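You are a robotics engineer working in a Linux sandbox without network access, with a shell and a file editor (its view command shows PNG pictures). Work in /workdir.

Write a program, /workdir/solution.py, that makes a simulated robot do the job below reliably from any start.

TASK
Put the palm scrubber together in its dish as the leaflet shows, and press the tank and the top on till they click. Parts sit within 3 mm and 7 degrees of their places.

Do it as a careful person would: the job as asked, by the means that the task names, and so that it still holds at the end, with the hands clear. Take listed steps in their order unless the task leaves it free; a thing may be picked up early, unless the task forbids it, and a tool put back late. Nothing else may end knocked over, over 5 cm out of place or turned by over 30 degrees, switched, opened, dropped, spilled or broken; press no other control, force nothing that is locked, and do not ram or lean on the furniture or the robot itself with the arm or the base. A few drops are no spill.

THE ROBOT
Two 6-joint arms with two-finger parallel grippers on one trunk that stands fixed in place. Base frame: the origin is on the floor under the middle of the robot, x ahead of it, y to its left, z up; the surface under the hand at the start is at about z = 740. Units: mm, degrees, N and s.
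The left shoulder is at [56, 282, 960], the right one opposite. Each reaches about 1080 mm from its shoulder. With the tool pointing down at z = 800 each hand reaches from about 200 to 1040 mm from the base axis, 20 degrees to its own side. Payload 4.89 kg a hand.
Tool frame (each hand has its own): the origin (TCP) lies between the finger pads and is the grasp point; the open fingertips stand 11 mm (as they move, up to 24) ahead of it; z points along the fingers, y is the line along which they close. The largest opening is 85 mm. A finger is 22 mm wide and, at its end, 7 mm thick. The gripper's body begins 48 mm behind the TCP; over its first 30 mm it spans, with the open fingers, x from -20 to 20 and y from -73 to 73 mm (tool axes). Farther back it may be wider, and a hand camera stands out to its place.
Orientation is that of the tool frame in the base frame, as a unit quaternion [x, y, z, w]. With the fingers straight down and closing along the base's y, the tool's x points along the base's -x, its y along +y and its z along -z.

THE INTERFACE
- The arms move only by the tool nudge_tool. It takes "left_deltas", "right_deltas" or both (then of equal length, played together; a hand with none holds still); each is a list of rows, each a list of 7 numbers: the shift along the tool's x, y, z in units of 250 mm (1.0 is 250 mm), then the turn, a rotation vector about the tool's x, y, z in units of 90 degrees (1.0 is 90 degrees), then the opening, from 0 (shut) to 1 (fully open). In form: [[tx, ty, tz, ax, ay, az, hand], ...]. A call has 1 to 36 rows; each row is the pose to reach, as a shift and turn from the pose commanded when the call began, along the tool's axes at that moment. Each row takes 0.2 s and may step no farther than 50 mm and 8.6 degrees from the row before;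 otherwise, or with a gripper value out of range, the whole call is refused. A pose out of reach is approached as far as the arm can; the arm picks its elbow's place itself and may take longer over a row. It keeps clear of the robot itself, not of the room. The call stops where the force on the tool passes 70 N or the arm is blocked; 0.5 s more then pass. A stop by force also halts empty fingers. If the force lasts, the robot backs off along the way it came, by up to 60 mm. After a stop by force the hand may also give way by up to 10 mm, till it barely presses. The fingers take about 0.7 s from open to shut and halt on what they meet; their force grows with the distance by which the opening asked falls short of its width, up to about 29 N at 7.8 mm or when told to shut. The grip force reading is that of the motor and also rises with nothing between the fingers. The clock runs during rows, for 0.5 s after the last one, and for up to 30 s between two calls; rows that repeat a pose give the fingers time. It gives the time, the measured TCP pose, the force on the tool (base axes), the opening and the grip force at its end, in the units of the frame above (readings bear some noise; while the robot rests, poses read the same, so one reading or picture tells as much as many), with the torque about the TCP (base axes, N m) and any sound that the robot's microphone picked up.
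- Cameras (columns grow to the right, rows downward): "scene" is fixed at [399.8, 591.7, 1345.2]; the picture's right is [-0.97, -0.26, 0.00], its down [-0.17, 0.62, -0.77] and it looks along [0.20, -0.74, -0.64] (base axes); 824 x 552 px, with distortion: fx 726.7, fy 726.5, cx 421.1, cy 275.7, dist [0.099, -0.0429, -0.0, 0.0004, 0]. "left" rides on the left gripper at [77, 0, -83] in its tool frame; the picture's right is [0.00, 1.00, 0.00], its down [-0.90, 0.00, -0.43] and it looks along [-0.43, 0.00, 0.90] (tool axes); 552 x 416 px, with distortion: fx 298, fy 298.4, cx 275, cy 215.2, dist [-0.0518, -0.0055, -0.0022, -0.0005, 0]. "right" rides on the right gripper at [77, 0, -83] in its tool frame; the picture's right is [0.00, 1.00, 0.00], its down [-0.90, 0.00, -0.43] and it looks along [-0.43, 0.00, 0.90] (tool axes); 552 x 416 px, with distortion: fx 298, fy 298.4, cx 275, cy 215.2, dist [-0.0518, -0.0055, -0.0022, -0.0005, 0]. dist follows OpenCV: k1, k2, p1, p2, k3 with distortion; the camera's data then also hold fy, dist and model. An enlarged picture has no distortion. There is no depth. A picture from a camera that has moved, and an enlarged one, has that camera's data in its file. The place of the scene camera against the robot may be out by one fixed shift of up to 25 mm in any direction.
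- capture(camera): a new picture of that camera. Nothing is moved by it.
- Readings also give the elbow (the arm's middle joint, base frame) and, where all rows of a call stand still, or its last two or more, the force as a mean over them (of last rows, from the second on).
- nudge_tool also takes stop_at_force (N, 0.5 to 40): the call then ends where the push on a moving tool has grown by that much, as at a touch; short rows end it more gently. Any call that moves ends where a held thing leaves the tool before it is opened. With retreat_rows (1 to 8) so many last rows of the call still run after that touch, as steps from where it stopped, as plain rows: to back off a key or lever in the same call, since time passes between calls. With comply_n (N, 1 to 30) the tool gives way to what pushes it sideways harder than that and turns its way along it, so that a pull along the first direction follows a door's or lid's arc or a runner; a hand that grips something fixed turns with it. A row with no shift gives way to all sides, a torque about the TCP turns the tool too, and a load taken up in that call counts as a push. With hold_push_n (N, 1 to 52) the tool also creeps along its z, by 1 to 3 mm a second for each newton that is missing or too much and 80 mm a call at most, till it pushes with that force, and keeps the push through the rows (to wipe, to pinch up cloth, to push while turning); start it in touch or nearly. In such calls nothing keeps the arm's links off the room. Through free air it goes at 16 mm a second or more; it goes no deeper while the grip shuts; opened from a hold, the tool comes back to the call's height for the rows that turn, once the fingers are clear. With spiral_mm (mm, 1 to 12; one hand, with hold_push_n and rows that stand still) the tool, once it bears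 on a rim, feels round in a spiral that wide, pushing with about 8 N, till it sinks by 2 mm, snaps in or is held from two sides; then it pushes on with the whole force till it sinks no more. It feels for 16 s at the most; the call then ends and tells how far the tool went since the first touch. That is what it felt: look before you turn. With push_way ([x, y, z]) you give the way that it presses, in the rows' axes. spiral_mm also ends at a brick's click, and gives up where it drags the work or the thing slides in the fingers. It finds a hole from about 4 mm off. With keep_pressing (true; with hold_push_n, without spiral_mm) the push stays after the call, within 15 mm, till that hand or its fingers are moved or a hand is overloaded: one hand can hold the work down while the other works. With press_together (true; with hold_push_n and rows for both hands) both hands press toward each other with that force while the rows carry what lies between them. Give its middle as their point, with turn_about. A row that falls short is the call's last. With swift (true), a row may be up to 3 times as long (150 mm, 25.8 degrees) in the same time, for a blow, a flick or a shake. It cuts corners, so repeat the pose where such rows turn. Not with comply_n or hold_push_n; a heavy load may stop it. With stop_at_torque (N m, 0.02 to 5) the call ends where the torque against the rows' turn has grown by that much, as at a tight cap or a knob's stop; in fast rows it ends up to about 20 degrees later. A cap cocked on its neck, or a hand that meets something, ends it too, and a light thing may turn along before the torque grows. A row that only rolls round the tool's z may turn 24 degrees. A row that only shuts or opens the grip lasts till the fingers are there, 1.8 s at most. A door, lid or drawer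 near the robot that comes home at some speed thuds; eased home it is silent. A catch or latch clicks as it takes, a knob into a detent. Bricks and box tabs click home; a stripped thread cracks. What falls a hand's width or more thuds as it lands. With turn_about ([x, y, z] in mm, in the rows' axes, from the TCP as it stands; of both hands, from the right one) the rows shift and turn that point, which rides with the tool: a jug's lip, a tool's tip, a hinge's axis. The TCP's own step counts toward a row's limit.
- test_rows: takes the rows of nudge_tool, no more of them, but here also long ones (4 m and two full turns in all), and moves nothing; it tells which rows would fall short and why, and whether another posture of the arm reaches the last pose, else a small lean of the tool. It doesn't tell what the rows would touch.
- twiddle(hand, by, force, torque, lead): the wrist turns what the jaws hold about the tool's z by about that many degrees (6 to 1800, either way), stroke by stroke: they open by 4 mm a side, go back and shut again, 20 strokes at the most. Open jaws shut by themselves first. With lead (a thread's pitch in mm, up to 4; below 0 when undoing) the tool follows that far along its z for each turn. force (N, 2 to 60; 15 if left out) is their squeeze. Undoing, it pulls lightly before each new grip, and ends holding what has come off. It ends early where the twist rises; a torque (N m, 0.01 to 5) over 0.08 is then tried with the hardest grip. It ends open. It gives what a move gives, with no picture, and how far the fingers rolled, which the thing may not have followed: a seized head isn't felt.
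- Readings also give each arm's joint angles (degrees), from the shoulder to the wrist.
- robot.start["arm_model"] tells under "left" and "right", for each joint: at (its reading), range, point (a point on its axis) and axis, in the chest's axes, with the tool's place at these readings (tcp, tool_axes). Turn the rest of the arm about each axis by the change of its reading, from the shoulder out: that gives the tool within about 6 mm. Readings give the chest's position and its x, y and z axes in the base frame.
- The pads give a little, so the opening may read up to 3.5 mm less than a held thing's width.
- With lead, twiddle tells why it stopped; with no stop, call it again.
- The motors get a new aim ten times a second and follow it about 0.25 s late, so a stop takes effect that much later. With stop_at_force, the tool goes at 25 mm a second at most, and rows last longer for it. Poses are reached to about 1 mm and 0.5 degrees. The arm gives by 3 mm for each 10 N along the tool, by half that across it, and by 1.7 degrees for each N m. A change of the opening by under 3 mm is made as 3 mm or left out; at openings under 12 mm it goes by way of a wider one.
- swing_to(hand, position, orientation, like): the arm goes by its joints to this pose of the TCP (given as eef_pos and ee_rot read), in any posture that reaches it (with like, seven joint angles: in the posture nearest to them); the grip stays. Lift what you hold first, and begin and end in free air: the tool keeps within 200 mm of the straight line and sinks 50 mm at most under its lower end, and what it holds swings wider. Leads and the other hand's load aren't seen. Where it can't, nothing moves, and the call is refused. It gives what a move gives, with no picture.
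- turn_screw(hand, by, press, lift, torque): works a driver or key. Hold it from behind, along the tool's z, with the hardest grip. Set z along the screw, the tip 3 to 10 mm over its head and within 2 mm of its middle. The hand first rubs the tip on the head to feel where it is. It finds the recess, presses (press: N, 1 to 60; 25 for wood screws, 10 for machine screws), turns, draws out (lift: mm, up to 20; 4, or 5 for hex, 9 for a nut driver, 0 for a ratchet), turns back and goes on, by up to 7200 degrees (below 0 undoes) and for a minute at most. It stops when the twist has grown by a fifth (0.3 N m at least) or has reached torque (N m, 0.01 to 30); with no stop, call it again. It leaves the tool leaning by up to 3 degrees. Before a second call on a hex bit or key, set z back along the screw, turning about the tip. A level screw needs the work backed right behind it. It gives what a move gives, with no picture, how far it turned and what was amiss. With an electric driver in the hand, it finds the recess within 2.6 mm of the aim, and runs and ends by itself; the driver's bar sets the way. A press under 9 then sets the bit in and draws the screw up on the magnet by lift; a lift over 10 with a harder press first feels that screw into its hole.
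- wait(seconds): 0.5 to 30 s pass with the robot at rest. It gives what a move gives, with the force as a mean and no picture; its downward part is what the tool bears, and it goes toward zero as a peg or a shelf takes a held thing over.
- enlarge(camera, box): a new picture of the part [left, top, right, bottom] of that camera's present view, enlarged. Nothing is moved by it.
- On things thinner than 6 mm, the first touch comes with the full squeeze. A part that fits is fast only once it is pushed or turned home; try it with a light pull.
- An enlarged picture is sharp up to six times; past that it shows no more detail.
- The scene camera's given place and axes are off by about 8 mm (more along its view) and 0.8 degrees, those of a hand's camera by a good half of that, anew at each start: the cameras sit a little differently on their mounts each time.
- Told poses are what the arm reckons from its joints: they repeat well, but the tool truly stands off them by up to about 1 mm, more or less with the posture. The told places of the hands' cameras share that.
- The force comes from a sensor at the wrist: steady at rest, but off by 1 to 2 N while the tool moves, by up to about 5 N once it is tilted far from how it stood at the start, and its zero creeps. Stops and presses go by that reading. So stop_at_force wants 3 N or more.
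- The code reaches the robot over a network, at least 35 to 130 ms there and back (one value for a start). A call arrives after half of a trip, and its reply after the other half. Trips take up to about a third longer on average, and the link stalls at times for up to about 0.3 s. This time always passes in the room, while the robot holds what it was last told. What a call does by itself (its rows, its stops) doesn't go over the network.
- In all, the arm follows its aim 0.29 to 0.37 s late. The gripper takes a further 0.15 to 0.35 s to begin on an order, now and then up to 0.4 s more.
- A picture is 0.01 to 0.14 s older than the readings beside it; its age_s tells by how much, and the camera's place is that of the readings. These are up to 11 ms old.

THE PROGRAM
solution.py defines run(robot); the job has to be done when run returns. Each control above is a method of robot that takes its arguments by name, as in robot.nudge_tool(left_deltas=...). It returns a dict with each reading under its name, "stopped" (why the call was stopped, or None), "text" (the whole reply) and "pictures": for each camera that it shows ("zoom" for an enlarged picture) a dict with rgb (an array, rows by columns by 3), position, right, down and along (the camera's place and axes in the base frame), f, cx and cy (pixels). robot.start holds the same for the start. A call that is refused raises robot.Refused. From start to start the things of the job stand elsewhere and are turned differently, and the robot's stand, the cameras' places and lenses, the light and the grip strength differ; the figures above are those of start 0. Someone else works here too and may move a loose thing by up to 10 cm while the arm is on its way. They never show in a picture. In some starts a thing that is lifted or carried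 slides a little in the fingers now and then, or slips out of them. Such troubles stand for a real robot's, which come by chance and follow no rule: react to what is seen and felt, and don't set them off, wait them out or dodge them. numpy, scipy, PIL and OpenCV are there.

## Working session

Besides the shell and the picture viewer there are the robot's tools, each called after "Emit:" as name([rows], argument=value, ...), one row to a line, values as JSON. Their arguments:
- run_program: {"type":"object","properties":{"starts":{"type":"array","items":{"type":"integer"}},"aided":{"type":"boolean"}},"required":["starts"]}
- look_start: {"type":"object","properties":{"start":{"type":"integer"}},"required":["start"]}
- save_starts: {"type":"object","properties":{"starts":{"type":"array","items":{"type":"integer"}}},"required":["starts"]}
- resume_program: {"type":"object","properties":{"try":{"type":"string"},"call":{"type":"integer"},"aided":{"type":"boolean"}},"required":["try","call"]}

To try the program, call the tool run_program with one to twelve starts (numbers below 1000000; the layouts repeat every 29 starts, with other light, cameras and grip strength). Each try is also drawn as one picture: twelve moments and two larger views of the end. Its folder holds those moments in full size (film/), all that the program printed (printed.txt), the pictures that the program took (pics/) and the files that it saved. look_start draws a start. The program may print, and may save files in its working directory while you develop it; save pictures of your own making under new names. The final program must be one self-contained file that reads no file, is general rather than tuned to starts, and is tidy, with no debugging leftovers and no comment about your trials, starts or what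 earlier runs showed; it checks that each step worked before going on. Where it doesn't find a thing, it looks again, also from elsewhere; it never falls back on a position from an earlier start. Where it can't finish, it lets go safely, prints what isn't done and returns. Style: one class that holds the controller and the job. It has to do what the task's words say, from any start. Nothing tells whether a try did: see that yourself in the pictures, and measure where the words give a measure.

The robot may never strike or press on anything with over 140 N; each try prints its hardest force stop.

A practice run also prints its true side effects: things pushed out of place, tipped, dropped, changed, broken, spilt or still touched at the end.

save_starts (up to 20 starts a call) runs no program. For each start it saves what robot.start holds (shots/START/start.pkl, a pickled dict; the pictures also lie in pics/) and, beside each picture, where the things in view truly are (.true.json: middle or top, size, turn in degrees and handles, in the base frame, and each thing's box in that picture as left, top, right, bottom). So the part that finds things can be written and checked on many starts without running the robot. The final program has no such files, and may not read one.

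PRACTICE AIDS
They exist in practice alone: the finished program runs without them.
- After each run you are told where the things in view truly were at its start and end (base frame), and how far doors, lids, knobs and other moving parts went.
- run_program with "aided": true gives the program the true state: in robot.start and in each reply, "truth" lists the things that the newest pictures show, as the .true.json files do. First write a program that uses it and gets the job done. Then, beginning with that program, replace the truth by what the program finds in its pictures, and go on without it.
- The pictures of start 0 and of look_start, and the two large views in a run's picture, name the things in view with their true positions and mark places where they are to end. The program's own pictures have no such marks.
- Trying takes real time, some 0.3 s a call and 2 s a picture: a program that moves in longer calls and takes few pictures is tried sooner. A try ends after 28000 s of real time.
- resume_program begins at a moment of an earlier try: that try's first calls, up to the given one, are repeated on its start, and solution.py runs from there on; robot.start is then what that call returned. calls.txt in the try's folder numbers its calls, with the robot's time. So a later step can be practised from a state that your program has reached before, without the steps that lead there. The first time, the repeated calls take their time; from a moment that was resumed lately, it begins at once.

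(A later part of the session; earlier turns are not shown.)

Emit:
run_program(starts=[1038,1043,1021,1076,1014,1069,1075,1012,1071], aided=true)

```text
start 1038: the program ran to its end; ended at 395 s after 251 calls; force stops 0; side effects: none; picture: runs/051_start1038/film.png
truly, at the start (base frame, mm): scrubber dish middle [648.0, 106.0, 764.0], turned -155.0 degrees; bristle head middle [768.0, 139.0, 773.0], turned 160.0 degrees; soap valve middle [659.0, -165.0, 764.0], turned 176.0 degrees; tank seal middle [596.0, -1.0, 754.0], turned -59.0 degrees; pump spring middle [714.0, -123.0, 763.0], turned 13.0 degrees; soap tank middle [835.0, -119.0, 766.0], turned -88.0 degrees; pump top middle [720.0, -202.0, 768.0], turned -113.0 degrees; tray divider middle [675.0, -267.0, 766.0], turned 0.0 degrees; cloth tray middle [705.0, -430.0, 760.0], turned -90.0 degrees; striped glass cloth middle [597.0, 305.0, 750.0], its own corners [[701.0, 406.0, 745.0], [540.0, 432.0, 741.0], [504.0, 191.0, 741.0], [692.0, 192.0, 743.0]], 55% lying open; checked tea towel middle [807.0, 302.0, 754.0], its own corners [[854.0, 338.0, 748.0], [751.0, 414.0, 726.0], [704.0, 185.0, 748.0], [917.0, 208.0, 741.0]], 37% lying open; small grey board middle [696.0, -26.0, 747.0], turned -89.0 degrees; lemon curd jar middle [585.0, -660.0, 766.0], turned -90.0 degrees
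truly, at the end (base frame, mm): scrubber dish middle [649.0, 106.0, 764.0], turned -155.0 degrees; bristle head middle [649.0, 107.0, 779.0], turned -170.0 degrees; soap valve middle [649.0, 107.0, 797.0], turned -170.0 degrees; tank seal middle [650.0, 106.0, 789.0], turned -72.0 degrees; pump spring middle [649.0, 106.0, 845.0], turned 28.0 degrees; soap tank middle [649.0, 107.0, 819.0], turned 119.0 degrees; pump top middle [649.0, 107.0, 850.0], turned -129.0 degrees; lemon curd jar middle [585.0, -660.0, 766.0], turned -90.0 degrees; striped glass cloth middle [597.0, 305.0, 750.0], its own corners [[701.0, 406.0, 745.0], [540.0, 432.0, 741.0], [504.0, 191.0, 741.0], [692.0, 192.0, 743.0]], 55% lying open; plum jam jar middle [575.0, -755.0, 766.0], turned -90.0 degrees; cloth tray middle [705.0, -430.0, 760.0], turned -90.0 degrees; shortbread box middle [705.0, -660.0, 756.0], turned 3.0 degrees; tray divider middle [675.0, -267.0, 766.0], turned 0.0 degrees; fudge box middle [690.0, -750.0, 755.0], turned -4.0 degrees
The scrubber is put together.

start 1043: the program ran to its end; ended at 359 s after 227 calls; force stops 0; side effects: none; picture: runs/051_start1043/film.png
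truly, at the start (base frame, mm): scrubber dish middle [513.0, 124.0, 764.0], turned 24.0 degrees; bristle head middle [634.0, 156.0, 773.0], turned 63.0 degrees; soap valve middle [687.0, 279.0, 764.0], turned 129.0 degrees; tank seal middle [594.0, 245.0, 756.0], turned -164.0 degrees; pump spring middle [630.0, -42.0, 763.0], turned -140.0 degrees; soap tank middle [667.0, 31.0, 779.0], turned -115.0 degrees; pump top middle [508.0, -71.0, 765.0], turned -138.0 degrees; striped glass cloth middle [497.0, 455.0, 750.0], its own corners [[601.0, 556.0, 745.0], [440.0, 582.0, 741.0], [404.0, 341.0, 741.0], [591.0, 342.0, 743.0]], 55% lying open; tray divider middle [575.0, -117.0, 766.0], turned 0.0 degrees; small grey board middle [595.0, 120.0, 747.0], turned -90.0 degrees; checked tea towel middle [707.0, 452.0, 754.0], its own corners [[754.0, 488.0, 748.0], [651.0, 564.0, 726.0], [604.0, 335.0, 748.0], [816.0, 358.0, 741.0]], 37% lying open; cloth tray middle [605.0, -280.0, 760.0], turned -90.0 degrees; scrubber leaflet middle [845.0, 98.0, 874.0], turned -83.0 degrees
truly, at the end (base frame, mm): scrubber dish middle [532.0, 124.0, 764.0], turned 25.0 degrees; bristle head middle [533.0, 124.0, 779.0], turned 62.0 degrees; soap valve middle [533.0, 123.0, 797.0], turned 106.0 degrees; tank seal middle [534.0, 124.0, 789.0], turned 177.0 degrees; pump spring middle [534.0, 124.0, 845.0], turned -122.0 degrees; soap tank middle [533.0, 124.0, 819.0], turned -95.0 degrees; pump top middle [533.0, 124.0, 850.0], turned -66.0 degrees; lemon curd jar middle [485.0, -510.0, 766.0], turned -90.0 degrees; plum jam jar middle [475.0, -605.0, 766.0], turned -90.0 degrees; striped glass cloth middle [497.0, 455.0, 750.0], its own corners [[601.0, 556.0, 745.0], [440.0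, 582.0, 741.0], [404.0, 341.0, 741.0], [591.0, 342.0, 743.0]], 55% lying open; shortbread box middle [605.0, -510.0, 756.0], turned 3.0 degrees; fudge box middle [590.0, -600.0, 755.0], turned -4.0 degrees; brown carton left bottom flap middle [500.0, -755.0, 748.0], turned to 0.0 degrees (shut 90.0, open 0.0); cloth tray middle [605.0, -280.0, 760.0], turned -90.0 degrees; checked tea towel middle [707.0, 452.0, 754.0], its own corners [[754.0, 488.0, 748.0], [651.0, 564.0, 726.0], [604.0, 335.0, 748.0], [816.0, 358.0, 741.0]], 37% lying open; brown carton front bottom flap middle [496.0, -780.0, 742.0], turned to 0.0 degrees (shut 90.0, open 0.0)
truly, parts that move: brown carton left bottom flap turns from 90 (shut) to 0 (open) degrees: 0 at the start, 0 to 0 on the way, 0 at the end; brown carton front bottom flap turns from 90 (shut) to 0 (open) degrees: 0 at the start, 0 to 0 on the way, 0 at the end
The scrubber is put together.

start 1021: the program ran to its end; ended at 440 s after 286 calls; force stops 0; side effects: none; picture: runs/051_start1021/film.png
truly, at the start (base frame, mm): scrubber dish middle [493.0, 18.0, 763.0], turned 68.0 degrees; bristle head middle [643.0, 173.0, 773.0], turned -16.0 degrees; soap valve middle [472.0, -160.0, 747.0], turned 98.0 degrees; tank seal middle [560.0, 180.0, 756.0], turned -90.0 degrees; pump spring middle [689.0, -38.0, 763.0], turned -19.0 degrees; soap tank middle [673.0, -136.0, 779.0], turned 159.0 degrees; pump top middle [600.0, 7.0, 768.0], turned 60.0 degrees; striped glass cloth middle [497.0, 355.0, 750.0], its own corners [[601.0, 456.0, 745.0], [440.0, 482.0, 741.0], [404.0, 241.0, 741.0], [591.0, 242.0, 743.0]], 55% lying open; small grey board middle [595.0, 20.0, 747.0], turned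 -90.0 degrees; cloth tray middle [605.0, -380.0, 760.0], turned -90.0 degrees; tray divider middle [575.0, -217.0, 766.0], turned 0.0 degrees; checked tea towel middle [707.0, 352.0, 754.0], its own corners [[754.0, 388.0, 748.0], [651.0, 464.0, 726.0], [604.0, 235.0, 748.0], [817.0, 258.0, 741.0]], 37% lying open; scrubber leaflet middle [829.0, 3.0, 874.0], turned -89.0 degrees; lemon curd jar middle [485.0, -610.0, 766.0], turned -90.0 degrees; shortbread box middle [605.0, -610.0, 756.0], turned 3.0 degrees
truly, at the end (base frame, mm): scrubber dish middle [527.0, 28.0, 764.0], turned 70.0 degrees; bristle head middle [528.0, 29.0, 779.0], turned -31.0 degrees; soap valve middle [528.0, 29.0, 797.0], turned 138.0 degrees; tank seal middle [528.0, 28.0, 789.0], turned -108.0 degrees; pump spring middle [527.0, 29.0, 845.0], turned -15.0 degrees; soap tank middle [528.0, 29.0, 819.0], turned 176.0 degrees; pump top middle [528.0, 29.0, 850.0], turned 75.0 degrees; lemon curd jar middle [485.0, -610.0, 766.0], turned -90.0 degrees; striped glass cloth middle [497.0, 355.0, 750.0], its own corners [[601.0, 456.0, 745.0], [440.0, 482.0, 741.0], [404.0, 241.0, 741.0], [591.0, 242.0, 743.0]], 55% lying open; plum jam jar middle [475.0, -705.0, 766.0], turned -90.0 degrees; shortbread box middle [605.0, -610.0, 756.0], turned 3.0 degrees; cloth tray middle [605.0, -380.0, 760.0], turned -90.0 degrees; fudge box middle [590.0, -700.0, 755.0], turned -4.0 degrees; tray divider middle [575.0, -217.0, 766.0], turned 0.0 degrees; checked tea towel middle [707.0, 352.0, 754.0], its own corners [[754.0, 388.0, 748.0], [651.0, 464.0, 726.0], [604.0, 235.0, 748.0], [817.0, 258.0, 741.0]], 37% lying open; brown carton left bottom flap middle [500.0, -855.0, 748.0], turned to 0.0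 degrees (shut 90.0, open 0.0)
truly, parts that move: brown carton left wall turns from 90 (shut) to 0 (open) degrees: 2 at the start, 2 to 2 on the way, 2 at the end; brown carton left bottom flap turns from 90 (shut) to 0 (open) degrees: 0 at the start, 0 to 0 on the way, 0 at the end
The scrubber is put together.

start 1076: the program ran to its end; ended at 304 s after 197 calls; force stops 0; side effects: none; picture: runs/051_start1076/film.png
truly, at the start (base frame, mm): scrubber dish middle [773.0, 113.0, 764.0], turned -11.0 degrees; bristle head middle [641.0, 144.0, 773.0], turned -157.0 degrees; soap valve middle [614.0, 303.0, 764.0], turned 90.0 degrees; tank seal middle [622.0, 250.0, 756.0], turned 178.0 degrees; pump spring middle [684.0, 222.0, 763.0], turned 13.0 degrees; soap tank middle [765.0, 256.0, 779.0], turned 43.0 degrees; pump top middle [759.0, -60.0, 768.0], turned -156.0 degrees; tray divider middle [675.0, -117.0, 766.0], turned 0.0 degrees; striped glass cloth middle [598.0, 455.0, 750.0], its own corners [[701.0, 556.0, 745.0], [540.0, 582.0, 741.0], [504.0, 341.0, 741.0], [692.0, 341.0, 743.0]], 55% lying open; cloth tray middle [705.0, -280.0, 760.0], turned -90.0 degrees; small grey board middle [708.0, 121.0, 747.0], turned -87.0 degrees; checked tea towel middle [807.0, 451.0, 754.0], its own corners [[854.0, 487.0, 748.0], [751.0, 564.0, 726.0], [705.0, 335.0, 748.0], [917.0, 357.0, 741.0]], 37% lying open
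truly, at the end (base frame, mm): scrubber dish middle [773.0, 113.0, 764.0], turned -11.0 degrees; bristle head middle [774.0, 113.0, 779.0], turned -159.0 degrees; soap valve middle [774.0, 113.0, 797.0], turned 139.0 degrees; tank seal middle [774.0, 113.0, 789.0], turned -164.0 degrees; pump spring middle [774.0, 113.0, 845.0], turned -1.0 degrees; soap tank middle [774.0, 113.0, 819.0], turned 26.0 degrees; pump top middle [774.0, 113.0, 850.0], turned -114.0 degrees; lemon curd jar middle [585.0, -510.0, 766.0], turned -90.0 degrees; plum jam jar middle [575.0, -605.0, 766.0], turned -90.0 degrees; striped glass cloth middle [598.0, 455.0, 750.0], its own corners [[701.0, 556.0, 745.0], [540.0, 582.0, 741.0], [504.0, 341.0, 741.0], [692.0, 341.0, 743.0]], 55% lying open; shortbread box middle [705.0, -510.0, 756.0], turned 3.0 degrees; fudge box middle [690.0, -600.0, 755.0], turned -4.0 degrees; brown carton left bottom flap middle [600.0, -755.0, 748.0], turned to 0.0 degrees (shut 90.0, open 0.0); brown carton front bottom flap middle [596.0, -780.0, 742.0], turned to 0.0 degrees (shut 90.0, open 0.0); cloth tray middle [705.0, -280.0, 760.0], turned -90.0 degrees; brown carton left wall middle [675.0, -755.0, 748.0], turned to 2.0 degrees (shut 90.0, open 0.0)
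truly, parts that move: brown carton left bottom flap turns from 90 (shut) to 0 (open) degrees: 0 at the start, 0 to 0 on the way, 0 at the end; brown carton front bottom flap turns from 90 (shut) to 0 (open) degrees: 0 at the start, 0 to 0 on the way, 0 at the end; brown carton left wall turns from 90 (shut) to 0 (open) degrees: 2 at the start, 2 to 2 on the way, 2 at the end
The scrubber is put together.

start 1014: the program ran to its end; ended at 340 s after 216 calls; force stops 0; side effects: none; picture: runs/051_start1014/film.png
truly, at the start (base frame, mm): scrubber dish middle [513.0, 124.0, 764.0], turned 24.0 degrees; bristle head middle [634.0, 156.0, 773.0], turned 63.0 degrees; soap valve middle [687.0, 279.0, 764.0], turned 129.0 degrees; tank seal middle [594.0, 245.0, 756.0], turned -164.0 degrees; pump spring middle [630.0, -42.0, 763.0], turned -140.0 degrees; soap tank middle [667.0, 31.0, 779.0], turned -115.0 degrees; pump top middle [508.0, -71.0, 765.0], turned -138.0 degrees; tray divider middle [575.0, -117.0, 766.0], turned 0.0 degrees; striped glass cloth middle [498.0, 455.0, 750.0], its own corners [[601.0, 556.0, 745.0], [440.0, 582.0, 741.0], [404.0, 341.0, 741.0], [592.0, 341.0, 743.0]], 55% lying open; checked tea towel middle [707.0, 451.0, 754.0], its own corners [[754.0, 487.0, 748.0], [651.0, 564.0, 726.0], [605.0, 335.0, 748.0], [817.0, 357.0, 741.0]], 37% lying open; cloth tray middle [605.0, -280.0, 760.0], turned -90.0 degrees; small grey board middle [595.0, 120.0, 747.0], turned -90.0 degrees; scrubber leaflet middle [845.0, 97.0, 874.0], turned -83.0 degrees
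truly, at the end (base frame, mm): scrubber dish middle [532.0, 123.0, 764.0], turned 25.0 degrees; bristle head middle [533.0, 123.0, 779.0], turned 63.0 degrees; soap valve middle [533.0, 122.0, 797.0], turned 108.0 degrees; tank seal middle [532.0, 122.0, 789.0], turned 180.0 degrees; pump spring middle [532.0, 123.0, 845.0], turned -120.0 degrees; soap tank middle [533.0, 123.0, 819.0], turned -116.0 degrees; pump top middle [533.0, 123.0, 850.0], turned -70.0 degrees; lemon curd jar middle [485.0, -510.0, 766.0], turned -90.0 degrees; plum jam jar middle [475.0, -605.0, 766.0], turned -90.0 degrees; striped glass cloth middle [498.0, 455.0, 750.0], its own corners [[601.0, 556.0, 745.0], [440.0, 582.0, 741.0], [404.0, 341.0, 741.0], [592.0, 341.0, 743.0]], 55% lying open; shortbread box middle [605.0, -510.0, 756.0], turned 3.0 degrees; fudge box middle [590.0, -600.0, 755.0], turned -4.0 degrees; brown carton left bottom flap middle [500.0, -755.0, 748.0], turned to 0.0 degrees (shut 90.0, open 0.0); cloth tray middle [605.0, -280.0, 760.0], turned -90.0 degrees; checked tea towel middle [707.0, 451.0, 754.0], its own corners [[754.0, 487.0, 748.0], [651.0, 564.0, 726.0], [605.0, 335.0, 748.0], [817.0, 357.0, 741.0]], 37% lying open; brown carton front bottom flap middle [496.0, -780.0, 742.0], turned to 0.0 degrees (shut 90.0, open 0.0)
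truly, parts that move: brown carton left bottom flap turns from 90 (shut) to 0 (open) degrees: 0 at the start, 0 to 0 on the way, 0 at the end; brown carton front bottom flap turns from 90 (shut) to 0 (open) degrees: 0 at the start, 0 to 0 on the way, 0 at the end
The scrubber is put together.

start 1069: the program ran to its end; ended at 404 s after 266 calls; force stops 0; side effects: none; picture: runs/051_start1069/film.png
truly, at the start (base frame, mm): scrubber dish middle [595.0, -94.0, 764.0], turned -89.0 degrees; bristle head middle [707.0, 60.0, 768.0], turned 88.0 degrees; soap valve middle [697.0, -52.0, 752.0], turned 57.0 degrees; tank seal middle [592.0, 62.0, 756.0], turned 46.0 degrees; pump spring middle [498.0, 74.0, 763.0], turned -6.0 degrees; soap tank middle [591.0, -191.0, 779.0], turned 29.0 degrees; pump top middle [484.0, -129.0, 763.0], turned 102.0 degrees; tray divider middle [575.0, -317.0, 766.0], turned 0.0 degrees; cloth tray middle [605.0, -480.0, 760.0], turned -90.0 degrees; striped glass cloth middle [497.0, 255.0, 750.0], its own corners [[601.0, 356.0, 745.0], [440.0, 382.0, 741.0], [404.0, 141.0, 741.0], [592.0, 142.0, 743.0]], 55% lying open; checked tea towel middle [707.0, 252.0, 754.0], its own corners [[754.0, 288.0, 748.0], [651.0, 364.0, 726.0], [604.0, 135.0, 748.0], [817.0, 158.0, 741.0]], 37% lying open; small grey board middle [595.0, -94.0, 747.0], turned -89.0 degrees; scrubber leaflet middle [841.0, -121.0, 874.0], turned -90.0 degrees; shortbread box middle [605.0, -710.0, 756.0], turned 3.0 degrees; lemon curd jar middle [485.0, -710.0, 766.0], turned -90.0 degrees
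truly, at the end (base frame, mm): scrubber dish middle [596.0, -94.0, 764.0], turned -89.0 degrees; bristle head middle [596.0, -92.0, 779.0], turned 115.0 degrees; soap valve middle [596.0, -93.0, 797.0], turned 50.0 degrees; tank seal middle [596.0, -92.0, 789.0], turned 25.0 degrees; pump spring middle [595.0, -92.0, 845.0], turned -25.0 degrees; soap tank middle [596.0, -92.0, 819.0], turned 26.0 degrees; pump top middle [596.0, -92.0, 850.0], turned 100.0 degrees; cloth tray middle [605.0, -480.0, 760.0], turned -90.0 degrees; lemon curd jar middle [485.0, -710.0, 766.0], turned -90.0 degrees; tray divider middle [575.0, -317.0, 766.0], turned 0.0 degrees; striped glass cloth middle [497.0, 255.0, 750.0], its own corners [[601.0, 356.0, 745.0], [440.0, 382.0, 741.0], [404.0, 141.0, 741.0], [592.0, 142.0, 743.0]], 55% lying open; shortbread box middle [605.0, -710.0, 756.0], turned 3.0 degrees; plum jam jar middle [475.0, -805.0, 766.0], turned -90.0 degrees; fudge box middle [590.0, -800.0, 755.0], turned -4.0 degrees; checked tea towel middle [707.0, 252.0, 754.0], its own corners [[754.0, 288.0, 748.0], [651.0, 364.0, 726.0], [604.0, 135.0, 748.0], [817.0, 158.0, 741.0]], 37% lying open
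The scrubber is put together.

start 1075: the program ran to its end; ended at 338 s after 218 calls; force stops 0; side effects: none; picture: runs/051_start1075/film.png
truly, at the start (base frame, mm): scrubber dish middle [639.0, 74.0, 764.0], turned 168.0 degrees; bristle head middle [654.0, 173.0, 773.0], turned -162.0 degrees; soap valve middle [653.0, 244.0, 764.0], turned -43.0 degrees; tank seal middle [601.0, 268.0, 756.0], turned -104.0 degrees; pump spring middle [544.0, 212.0, 751.0], turned 79.0 degrees; soap tank middle [696.0, -41.0, 779.0], turned -82.0 degrees; pump top middle [618.0, -25.0, 768.0], turned 138.0 degrees; tray divider middle [625.0, -117.0, 766.0], turned 0.0 degrees; small grey board middle [657.0, 114.0, 747.0], turned -95.0 degrees; cloth tray middle [655.0, -280.0, 760.0], turned -90.0 degrees; striped glass cloth middle [548.0, 455.0, 750.0], its own corners [[651.0, 556.0, 745.0], [490.0, 582.0, 741.0], [454.0, 341.0, 741.0], [642.0, 341.0, 743.0]], 55% lying open; checked tea towel middle [757.0, 451.0, 754.0], its own corners [[804.0, 487.0, 748.0], [701.0, 564.0, 726.0], [655.0, 335.0, 748.0], [867.0, 357.0, 741.0]], 37% lying open; scrubber leaflet middle [906.0, 99.0, 874.0], turned -87.0 degrees
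truly, at the end (base frame, mm): scrubber dish middle [639.0, 74.0, 764.0], turned 168.0 degrees; bristle head middle [640.0, 74.0, 779.0], turned -161.0 degrees; soap valve middle [640.0, 73.0, 797.0], turned -56.0 degrees; tank seal middle [640.0, 75.0, 789.0], turned -116.0 degrees; pump spring middle [640.0, 74.0, 845.0], turned 31.0 degrees; soap tank middle [640.0, 74.0, 819.0], turned -69.0 degrees; pump top middle [640.0, 74.0, 850.0], turned 169.0 degrees; lemon curd jar middle [535.0, -510.0, 766.0], turned -90.0 degrees; plum jam jar middle [525.0, -605.0, 766.0], turned -90.0 degrees; striped glass cloth middle [548.0, 455.0, 750.0], its own corners [[651.0, 556.0, 745.0], [490.0, 582.0, 741.0], [454.0, 341.0, 741.0], [642.0, 341.0, 743.0]], 55% lying open; shortbread box middle [655.0, -510.0, 756.0], turned 3.0 degrees; fudge box middle [640.0, -600.0, 755.0], turned -4.0 degrees; brown carton left bottom flap middle [550.0, -755.0, 748.0], turned to 0.0 degrees (shut 90.0, open 0.0); brown carton front bottom flap middle [546.0, -780.0, 742.0], turned to 0.0 degrees (shut 90.0, open 0.0); cloth tray middle [655.0, -280.0, 760.0], turned -90.0 degrees; brown carton left wall middle [625.0, -755.0, 748.0], turned to 2.0 degrees (shut 90.0, open 0.0)
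truly, parts that move: brown carton left bottom flap turns from 90 (shut) to 0 (open) degrees: 0 at the start, 0 to 0 on the way, 0 at the end; brown carton front bottom flap turns from 90 (shut) to 0 (open) degrees: 0 at the start, 0 to 0 on the way, 0 at the end; brown carton left wall turns from 90 (shut) to 0 (open) degrees: 2 at the start, 2 to 2 on the way, 2 at the end
The scrubber is put together.

start 1012: the program ran to its end; ended at 322 s after 214 calls; force stops 0; side effects: none; picture: runs/051_start1012/film.png
truly, at the start (base frame, mm): scrubber dish middle [499.0, -6.0, 764.0], turned 114.0 degrees; bristle head middle [657.0, -108.0, 773.0], turned -163.0 degrees; soap valve middle [656.0, -28.0, 764.0], turned -104.0 degrees; tank seal middle [635.0, 82.0, 756.0], turned 26.0 degrees; pump spring middle [505.0, 93.0, 763.0], turned -35.0 degrees; soap tank middle [665.0, -206.0, 779.0], turned 170.0 degrees; pump top middle [512.0, -190.0, 768.0], turned -36.0 degrees; tray divider middle [575.0, -267.0, 766.0], turned 0.0 degrees; striped glass cloth middle [498.0, 305.0, 750.0], its own corners [[601.0, 406.0, 745.0], [440.0, 432.0, 741.0], [404.0, 191.0, 741.0], [592.0, 191.0, 743.0]], 55% lying open; cloth tray middle [605.0, -430.0, 760.0], turned -90.0 degrees; checked tea towel middle [707.0, 301.0, 754.0], its own corners [[754.0, 337.0, 748.0], [651.0, 414.0, 726.0], [605.0, 185.0, 748.0], [817.0, 207.0, 741.0]], 37% lying open; small grey board middle [581.0, -40.0, 747.0], turned -93.0 degrees; scrubber leaflet middle [829.0, -47.0, 874.0], turned -89.0 degrees
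truly, at the end (base frame, mm): scrubber dish middle [517.0, -6.0, 764.0], turned 118.0 degrees; bristle head middle [518.0, -6.0, 779.0], turned -149.0 degrees; soap valve middle [519.0, -7.0, 797.0], turned -104.0 degrees; tank seal middle [518.0, -6.0, 789.0], turned 19.0 degrees; pump spring middle [519.0, -6.0, 845.0], turned -48.0 degrees; soap tank middle [518.0, -6.0, 819.0], turned 153.0 degrees; pump top middle [518.0, -6.0, 850.0], turned -25.0 degrees; lemon curd jar middle [485.0, -660.0, 766.0], turned -90.0 degrees; cloth tray middle [605.0, -430.0, 760.0], turned -90.0 degrees; striped glass cloth middle [498.0, 305.0, 750.0], its own corners [[601.0, 406.0, 745.0], [440.0, 432.0, 741.0], [404.0, 191.0, 741.0], [592.0, 191.0, 743.0]], 55% lying open; shortbread box middle [605.0, -660.0, 756.0], turned 3.0 degrees; plum jam jar middle [475.0, -755.0, 766.0], turned -90.0 degrees; tray divider middle [575.0, -267.0, 766.0], turned 0.0 degrees; fudge box middle [590.0, -750.0, 755.0], turned -4.0 degrees; checked tea towel middle [707.0, 301.0, 754.0], its own corners [[754.0, 337.0, 748.0], [651.0, 414.0, 726.0], [605.0, 185.0, 748.0], [817.0, 207.0, 741.0]], 37% lying open
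The scrubber is put together.

start 1071: the program ran to its end; ended at 352 s after 227 calls; force stops 0; side effects: none; picture: runs/051_start1071/film.png
truly, at the start (base frame, mm): scrubber dish middle [619.0, -37.0, 764.0], turned 13.0 degrees; bristle head middle [657.0, 131.0, 773.0], turned -21.0 degrees; soap valve middle [763.0, 151.0, 764.0], turned 176.0 degrees; tank seal middle [721.0, -52.0, 756.0], turned 28.0 degrees; pump spring middle [671.0, -132.0, 763.0], turned 14.0 degrees; soap tank middle [774.0, -195.0, 779.0], turned -81.0 degrees; pump top middle [638.0, -203.0, 768.0], turned -59.0 degrees; striped glass cloth middle [597.0, 305.0, 750.0], its own corners [[701.0, 406.0, 745.0], [540.0, 432.0, 741.0], [504.0, 191.0, 741.0], [692.0, 192.0, 743.0]], 55% lying open; tray divider middle [675.0, -267.0, 766.0], turned 0.0 degrees; cloth tray middle [705.0, -430.0, 760.0], turned -90.0 degrees; checked tea towel middle [807.0, 302.0, 754.0], its own corners [[854.0, 338.0, 748.0], [751.0, 414.0, 726.0], [704.0, 185.0, 748.0], [917.0, 208.0, 741.0]], 37% lying open; small grey board middle [706.0, -31.0, 747.0], turned -92.0 degrees; lemon curd jar middle [585.0, -660.0, 766.0], turned -90.0 degrees
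truly, at the end (base frame, mm): scrubber dish middle [637.0, -36.0, 764.0], turned 13.0 degrees; bristle head middle [638.0, -36.0, 779.0], turned -22.0 degrees; soap valve middle [638.0, -36.0, 797.0], turned -169.0 degrees; tank seal middle [638.0, -36.0, 789.0], turned 28.0 degrees; pump spring middle [638.0, -35.0, 845.0], turned 29.0 degrees; soap tank middle [638.0, -36.0, 819.0], turned -48.0 degrees; pump top middle [638.0, -36.0, 850.0], turned -71.0 degrees; lemon curd jar middle [585.0, -660.0, 766.0], turned -90.0 degrees; striped glass cloth middle [597.0, 305.0, 750.0], its own corners [[701.0, 406.0, 745.0], [540.0, 432.0, 741.0], [504.0, 191.0, 741.0], [692.0, 192.0, 743.0]], 55% lying open; plum jam jar middle [575.0, -755.0, 766.0], turned -90.0 degrees; cloth tray middle [705.0, -430.0, 760.0], turned -90.0 degrees; shortbread box middle [705.0, -660.0, 756.0], turned 3.0 degrees; tray divider middle [675.0, -267.0, 766.0], turned 0.0 degrees; fudge box middle [690.0, -750.0, 755.0], turned -4.0 degrees
The scrubber is put together.
```

```bash
cd /workdir; for r in runs/051_*; do echo "== $r"; grep -E "SETB|press|left the|thud" $r/out.txt | cut -c1-150; grep -E "calibration" $r/out.txt | cut -c1-200; grep -E " inspect " $r/out.txt | awk '{printf "%s:%s ", $5,$6} END{print ""}'; grep -E " socket " $r/out.txt | awk '{printf "%s:%s ", $5,$6} END{print ""}'; grep -c " lower " $r/out.txt; done
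```

```text
== runs/051_start1012
  185 c130 s80 press seal [ 0.57 -0.08 -0.49] [-0.4 -0.2  3.1]
   51 c32 s24 calibration right dish [-1.13  0.38 -9.18] [ 0.7   0.15 -0.23] [1.19 0.99 1.6  0.53 0.8  0.35 1.24 0.75]
dish:0.92 dish:0.87 head:0.97 dish:0.89 head:0.93 valve:1.00 dish:0.91 valve:0.80 seal:1.00 dish:0.88 seal:0.91 dish:0.90 seal:0.92 tank:0.84 dish:0.76 tank:0.77 spring:0.86 dish:0.89 spring:0.77 top:0.96 dish:0.91 top:0.91 
dish:0.83 head:0.92 head:0.79 head:0.84 tank:0.85 tank:0.79 
6
== runs/051_start1014
  200 c131 s83 press seal [-0.03  0.19 -1.6 ] [0.  0.3 1. ]
   58 c33 s28 calibration left dish [1.99 4.53 6.34] [ 0.04 -0.43 -0.2 ] [0.48 1.14 2.27 0.81 1.75 1.2  2.13 0.98]
dish:0.93 dish:0.94 head:0.93 dish:0.92 head:0.93 valve:1.00 dish:0.85 valve:0.80 seal:1.00 dish:0.89 seal:0.90 dish:0.85 seal:0.94 tank:0.86 dish:0.81 tank:0.85 spring:0.87 dish:0.86 spring:0.80 top:0.91 dish:0.78 top:0.91 
dish:0.76 head:0.91 head:0.83 head:0.85 tank:0.85 tank:0.82 
6
== runs/051_start1021
  142 c86 s63 SETBACK valve it has moved
   56 c33 s27 calibration left dish [ 4.44 -1.37 -0.65] [ 0.4  -0.28 -0.15] [1.04 0.79 0.62 0.99 1.1  1.03 1.07 1.04]
  313 c204 s123 calibration right dish [-1.29 -1.3   1.86] [-0.54 -0.11 -0.14] [0.32 0.36 1.31 0.68 1.61 1.16 2.02 0.76]
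dish:0.95 dish:0.93 head:0.96 dish:0.90 head:0.91 valve:1.00 valve:0.14 valve:1.00 valve:1.00 valve:0.98 dish:0.93 valve:0.76 seal:1.00 dish:0.84 seal:0.95 tank:0.88 dish:0.82 tank:0.83 spring:0.89 dish:0.81 spring:0.84 top:0.94 dish:0.92 top:0.94 
dish:0.90 head:0.93 head:0.93 head:0.89 tank:0.90 tank:0.89 
7
== runs/051_start1038
   47 c29 s22 calibration right dish [ 3.55  0.32 -9.53] [-0.07  0.29  0.22] [0.2  0.34 1.62 0.58 0.75 0.61]
   96 c58 s49 calibration left dish [ 1.37  0.18 -8.83] [ 0.47 -0.32  0.38] [0.83 1.56 2.19 0.82 0.63 0.63 1.23 1.31]
dish:0.93 head:0.98 dish:0.88 head:0.95 valve:0.99 dish:0.83 valve:0.89 seal:0.99 dish:0.84 seal:0.91 tank:0.85 tank:0.79 tank:0.86 dish:0.86 tank:0.82 spring:0.92 dish:0.85 spring:0.80 top:0.96 dish:0.82 top:0.92 
dish:0.88 head:0.93 head:0.84 head:0.94 tank:0.82 tank:0.83 
6
== runs/051_start1043
  196 c135 s85 SETBACK tank it has moved
   58 c33 s28 calibration left dish [-2.41 -1.9   0.82] [0.17 0.28 0.08] [0.48 0.89 2.05 1.51 1.23 1.42 0.54 1.31]
dish:0.92 dish:0.94 head:0.96 dish:0.87 head:0.92 valve:1.00 dish:0.90 valve:0.85 seal:1.00 dish:0.89 seal:0.95 tank:0.90 tank:0.26 tank:0.90 dish:0.84 tank:0.87 spring:0.90 dish:0.83 spring:0.87 top:0.95 dish:0.86 top:0.96 
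dish:0.89 head:0.95 head:0.85 head:0.93 tank:0.88 tank:0.86 
6
== runs/051_start1069
   97 c66 s62 SETBACK head the dish has moved
  143 c90 s70 SETBACK head it has moved
   50 c32 s24 calibration right dish [0.11 3.05 4.23] [-0.4   0.15 -0.15] [1.39 1.36 1.91 1.   0.86 1.06 1.59 1.  ]
dish:0.66 head:0.85 head:0.96 dish:0.80 head:0.83 head:0.13 head:0.76 dish:0.68 head:0.91 valve:0.95 dish:0.76 valve:0.81 seal:0.72 dish:0.73 seal:0.94 tank:0.84 dish:0.60 tank:0.82 spring:0.84 dish:0.65 spring:0.79 top:0.94 dish:0.60 top:0.75 
dish:0.55 dish:0.76 head:0.96 head:0.84 head:0.96 tank:0.91 tank:0.91 
9
== runs/051_start1071
   52 c32 s28 calibration right dish [-0.22 -0.69  5.04] [-0.15 -0.36 -0.35] [0.42 0.52 1.43 0.68 1.64 0.83 0.88 0.88]
  154 c96 s69 calibration left dish [ 2.16  2.95 -4.15] [-0.26  0.58  0.05] [0.56 0.61 1.23 0.55 1.49 0.54 0.22 0.98]
dish:0.92 dish:0.94 head:0.93 dish:0.95 head:0.93 valve:0.99 dish:0.82 valve:0.80 seal:1.00 dish:0.83 seal:0.88 tank:0.89 dish:0.89 tank:0.82 spring:0.90 dish:0.90 spring:0.88 top:0.96 dish:0.94 top:0.94 
dish:0.89 head:0.94 head:0.82 head:0.89 tank:0.90 tank:0.91 
6
== runs/051_start1075
   58 c33 s29 calibration left dish [-3.24  0.58 -0.  ] [ 0.48  0.11 -0.14] [0.63 0.46 1.76 0.57 0.66 0.69 1.27 1.12]
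dish:0.94 head:0.97 dish:0.95 head:0.93 valve:0.98 dish:0.93 valve:0.77 seal:1.00 dish:0.92 seal:0.91 tank:0.90 dish:0.89 tank:0.87 spring:0.78 spring:0.92 dish:0.91 spring:0.85 top:0.97 dish:0.81 top:0.95 
dish:0.89 head:0.89 head:0.83 head:0.90 tank:0.89 tank:0.88 
6
== runs/051_start1076
   60 c32 s28 calibration left dish [ 2.49  0.94 -0.75] [-0.12 -0.13 -0.11] [0.6  0.54 1.04 0.71 0.78 0.34 1.22]
dish:0.91 head:0.94 dish:0.92 head:0.93 valve:0.88 dish:0.89 valve:0.85 seal:0.98 dish:0.87 seal:0.96 tank:0.91 dish:0.87 tank:0.90 spring:0.95 dish:0.92 spring:0.87 top:0.93 dish:0.93 top:0.96 
dish:0.83 head:0.96 head:0.90 head:0.87 tank:0.89 tank:0.90 
6
```

```bash
cd /workdir && grep -E "inspect|socket|lower|load|SETB|still" runs/051_start1069/out.txt | cut -c1-200 | head -50; cat dev/multi.py dev/show.py
```

```text
   72 c43 s44 inspect dish 0.66 ERR [ 1.   0.4 -0.4] tilt 0.0/0 at [595.0, -94.0, 764.0]
   76 c47 s45 inspect head 0.85 ERR [ 1.1 -0.7  0.4] tilt 16.7/17 at [707.0, 60.0, 768.0]
   82 c50 s46 still there head 0.97 [ 0.1  -0.19  0.21]
   84 c52 s47 still there head 0.93 [ 0.31 -0.51  0.53]
   93 c58 s48 socket dish 0.55 [-0.3  -0.36  0.32] 0.05 ERR [ 0.8  0.  -0.1] tilt 0.0/0 at [595.0, -94.0, 764.0]
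   97 c66 s62 SETBACK head the dish has moved
  120 c70 s65 load head choice 0 (0.89 [ 0.07 -1.13 -0.16] 0.28) (0.89 [ 0.39 -1.17 -0.63] 0.75) (0.89 [ 0.46 -1.16 -0.67] 1.03) ERR [ 1.1 -0.4  0.2] tilt 0.3/1 at [563.0, -5.0, 791.0]
  131 c79 s66 inspect head 0.96 ERR [ 1.  -0.4  0. ] tilt 0.0/0 at [562.0, -4.0, 773.0]
  135 c83 s68 inspect dish 0.80 ERR [1.1 0.1 0.2] tilt 0.0/0 at [595.0, -94.0, 764.0]
  139 c87 s69 inspect head 0.83 ERR [0.9 0.1 0. ] tilt 0.0/0 at [562.0, -4.0, 773.0]
  143 c90 s70 still there head 0.06 [ 0.14 -0.21 -0.09]
  143 c90 s70 SETBACK head it has moved
  148 c95 s71 inspect head 0.13 ERR [ 25.9 -50.2  18.9] tilt 105.5/0 at [537.0, 41.0, 773.0]
  177 c106 s92 inspect head 0.76 ERR [ 0.4 -0.1  0. ] tilt 0.0/0 at [537.0, 41.0, 773.0]
  182 c109 s93 still there head 0.95 [-0.24 -0.8   1.05]
  184 c111 s94 still there head 0.90 [-0.15 -0.64  0.87]
  192 c117 s95 socket dish 0.76 [-0.18 -0.53  0.38] 0.05 ERR [ 1.  -0.4  0.6] tilt 0.1/0 at [595.0, -94.0, 764.0]
  192 c118 s98 load head choice 1 (0.61 [-0.64 -0.52 -0.01] 0.63) (0.88 [ 0.09 -0.59 -1.98] 0.07) (0.87 [ 0.13 -0.58 -2.02] 0.12) ERR [-0.  -0.7  0.6] tilt 0.3/1 at [641.0, -82.0, 830.0]
  198 c121 s98 lower head offset [0. 0. 0.] at [0.15 0.22 1.42] short 1.42
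  204 c127 s100 inspect dish 0.68 ERR [ 1.  -0.1  0.4] tilt 0.0/0 at [595.0, -94.0, 764.0]
  204 c127 s101 inspect head 0.91 ERR [ 0.4 -0.1 -0.2] tilt 0.2/0 at [596.0, -94.0, 779.0]
  209 c131 s102 inspect valve 0.95 ERR [ 1.6 -0.  -0.5] tilt 0.0/0 at [697.0, -52.0, 752.0]
  216 c134 s103 still there valve 0.87 [-0.39 -0.44  1.01]
  217 c136 s104 still there valve 0.81 [-0.43 -0.39  1.11]
  224 c141 s105 socket head 0.96 [0.5  0.15 0.18] 0.02 ERR [0.5 0.  0.3] tilt 0.0/0 at [596.0, -94.0, 779.0]
  224 c142 s108 load valve choice 0 (0.99 [-0.79 -0.24 -0.02] 0.74) (0.99 [ 0.03 -0.3  -1.3 ] 0.99) (0.99 [-0.12 -0.3  -1.08] 1.46) ERR [ 2.   0.5 -1.1] tilt 0.6/1 at [620.0, -88.0, 847.0]
  228 c145 s108 lower valve offset [0. 0. 0.] at [0.08 0.5  2.04] short -0.53
  235 c153 s110 inspect dish 0.76 ERR [0.9 0.4 0.6] tilt 0.0/0 at [595.0, -94.0, 764.0]
  235 c153 s112 inspect valve 0.81 ERR [0.7 0.3 0.8] tilt 0.0/0 at [595.0, -94.0, 797.0]
  241 c157 s113 inspect seal 0.72 ERR [1.8 0.4 0. ] tilt 0.0/0 at [592.0, 62.0, 756.0]
  247 c160 s114 still there seal 0.99 [ 0.13 -0.35  0.98]
  249 c162 s115 still there seal 1.00 [-0.04 -0.39  1.01]
  255 c167 s116 socket head 0.84 [ 0.78 -0.64 -0.02] 0.02 ERR [ 1.7 -0.2  0.4] tilt 0.0/0 at [595.0, -94.0, 779.0]
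  255 c168 s119 load seal choice 0 (0.91 [-0.24 -0.32 -0.12] 0.12) (0.92 [ 0.1  -0.43 -0.79] 0.44) (0.91 [ 0.15 -0.44 -0.9 ] 1.07) ERR [ 1.1 -0.3 -0.2] tilt 0.2/1 at [638.0, -82.0, 840.0]
  260 c171 s119 lower seal offset [0. 0. 0.] at [ 0.15 -0.19 11.2 ] short -0.28
  266 c177 s121 inspect dish 0.73 ERR [1.  0.4 0.5] tilt 0.0/0 at [595.0, -94.0, 764.0]
  266 c177 s122 inspect seal 0.94 ERR [ 1.  -0.2  0.3] tilt 0.6/0 at [595.0, -94.0, 789.0]
  271 c181 s123 inspect tank 0.84 ERR [ 1.  -0.7  0. ] tilt 0.0/0 at [591.0, -191.0, 779.0]
  276 c183 s124 still there tank 0.89 [-0.72  0.91  1.67]
  279 c185 s125 still there tank 0.91 [-0.64  0.14  0.73]
  286 c190 s126 socket head 0.96 [0.22 0.09 0.28] 0.01 ERR [1.2 0.5 0.6] tilt 0.0/0 at [595.0, -94.0, 779.0]
  286 c191 s129 load tank choice 1 (0.75 [-0.77 -0.68 -0.03] 2.21) (0.93 [ 0.58 -0.61 -1.53] 0.17) (0.93 [ 0.59 -0.61 -1.55] 0.18) ERR [ 0.6 -1.   0.6] tilt 0.2/0 at [638.0, -81.0, 870.0]
  291 c194 s129 lower tank offset [0. 0. 0.] at [0.67 0.19 1.36] short 1.36
  301 c202 s131 inspect dish 0.60 ERR [ 0.4 -0.7  0.2] tilt 0.0/0 at [596.0, -94.0, 764.0]
  301 c202 s132 inspect tank 0.82 ERR [ 1.3 -0.5 -0.2] tilt 0.4/0 at [596.0, -93.0, 819.0]
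  309 c206 s133 inspect spring 0.84 ERR [ 1.3  0.1 -0.1] tilt 0.0/0 at [498.0, 74.0, 763.0]
  320 c209 s134 still there spring 0.94 [-0.42 -0.65  1.52]
  321 c211 s135 still there spring 0.91 [-0.71 -0.66  1.65]
  329 c216 s136 socket tank 0.91 [0.83 1.13 0.16] 0.01 ERR [ 1.2 -0.6  0.1] tilt 0.0/0 at [596.0, -93.0, 819.0]
  329 c217 s139 load spring choice 0 (0.85 [ 0.23 -0.32 -0.  ] 0.32) (0.87 [ 0.16 -0.56 -0.01] 1.60) (0.86 [ 0.6  -0.59 -0.53] 1.62) ERR [ 1.3  0.1 -1. ] tilt 0.1/0 at [624.0, -88.0, 896.0]
import sys; A=sys.argv[1:]; sys.argv=['x']
__name__='x'; exec(open('/workdir/dev/show.py').read())
ims=[];tags=[]
for a in A:
    r,idx=a.split(':'); F=loadfits(r)
    for i in eval('['+idx+']'):
        S=F[i]; n,P,V,_,O,pr=args(S)
        for v in V: ims.append(draw(v,[(n,Pose(*S['result'][0]))],2,O)); tags.append('%s %d %s %.2f'%(r[-2:],i,n,S['result'][1]))
mont(ims,'/workdir/pics/m.png',min(3,len(ims)),(480,362),tags)
exec(open('/workdir/dev/load.py').read())
def unpack(v):
    return make_view(cv2.imdecode(v['rgb'],1),v['eye'],v['axes'],v['f'],v['centre'],v['told'],v['tool'] and Tool(*v['tool']),v['opening'])
def loadfits(d): return pickle.load(open(glob.glob(f'/workdir/runs/{d}/fits.pkl')[0],'rb'))
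def args(S):
    pr=S['prior'] and (Pose(*S['prior'][0]),*S['prior'][1:])
    return S['name'],[Pose(*p) for p in S['poses']],[unpack(v) for v in S['views']],S['reach'],[(n,Pose(*p)) for n,p in S['others']],pr
if __name__=='__main__' and len(sys.argv)>2:
    F=loadfits(sys.argv[1]); ims=[];tags=[]
    for i in eval(sys.argv[2]):
        S=F[i]
        if S['name']=='table': ims.append(cv2.imdecode(S['views'][0]['rgb'],1)); tags.append(i); continue
        n,P,V,r,O,pr=args(S)
        for v in V: ims.append(draw(v,[(n,Pose(*S['result'][0]))],2,O)); tags.append('%d %s %.2f'%(i,n,S['result'][1]))
    mont(ims,'/workdir/pics/m.png',min(3,len(ims)),(480,362),tags)
```

```bash
cd /workdir && python3 dev/multi.py 051_start1069:44,48,92,113,131
```

```text
(no output)
```

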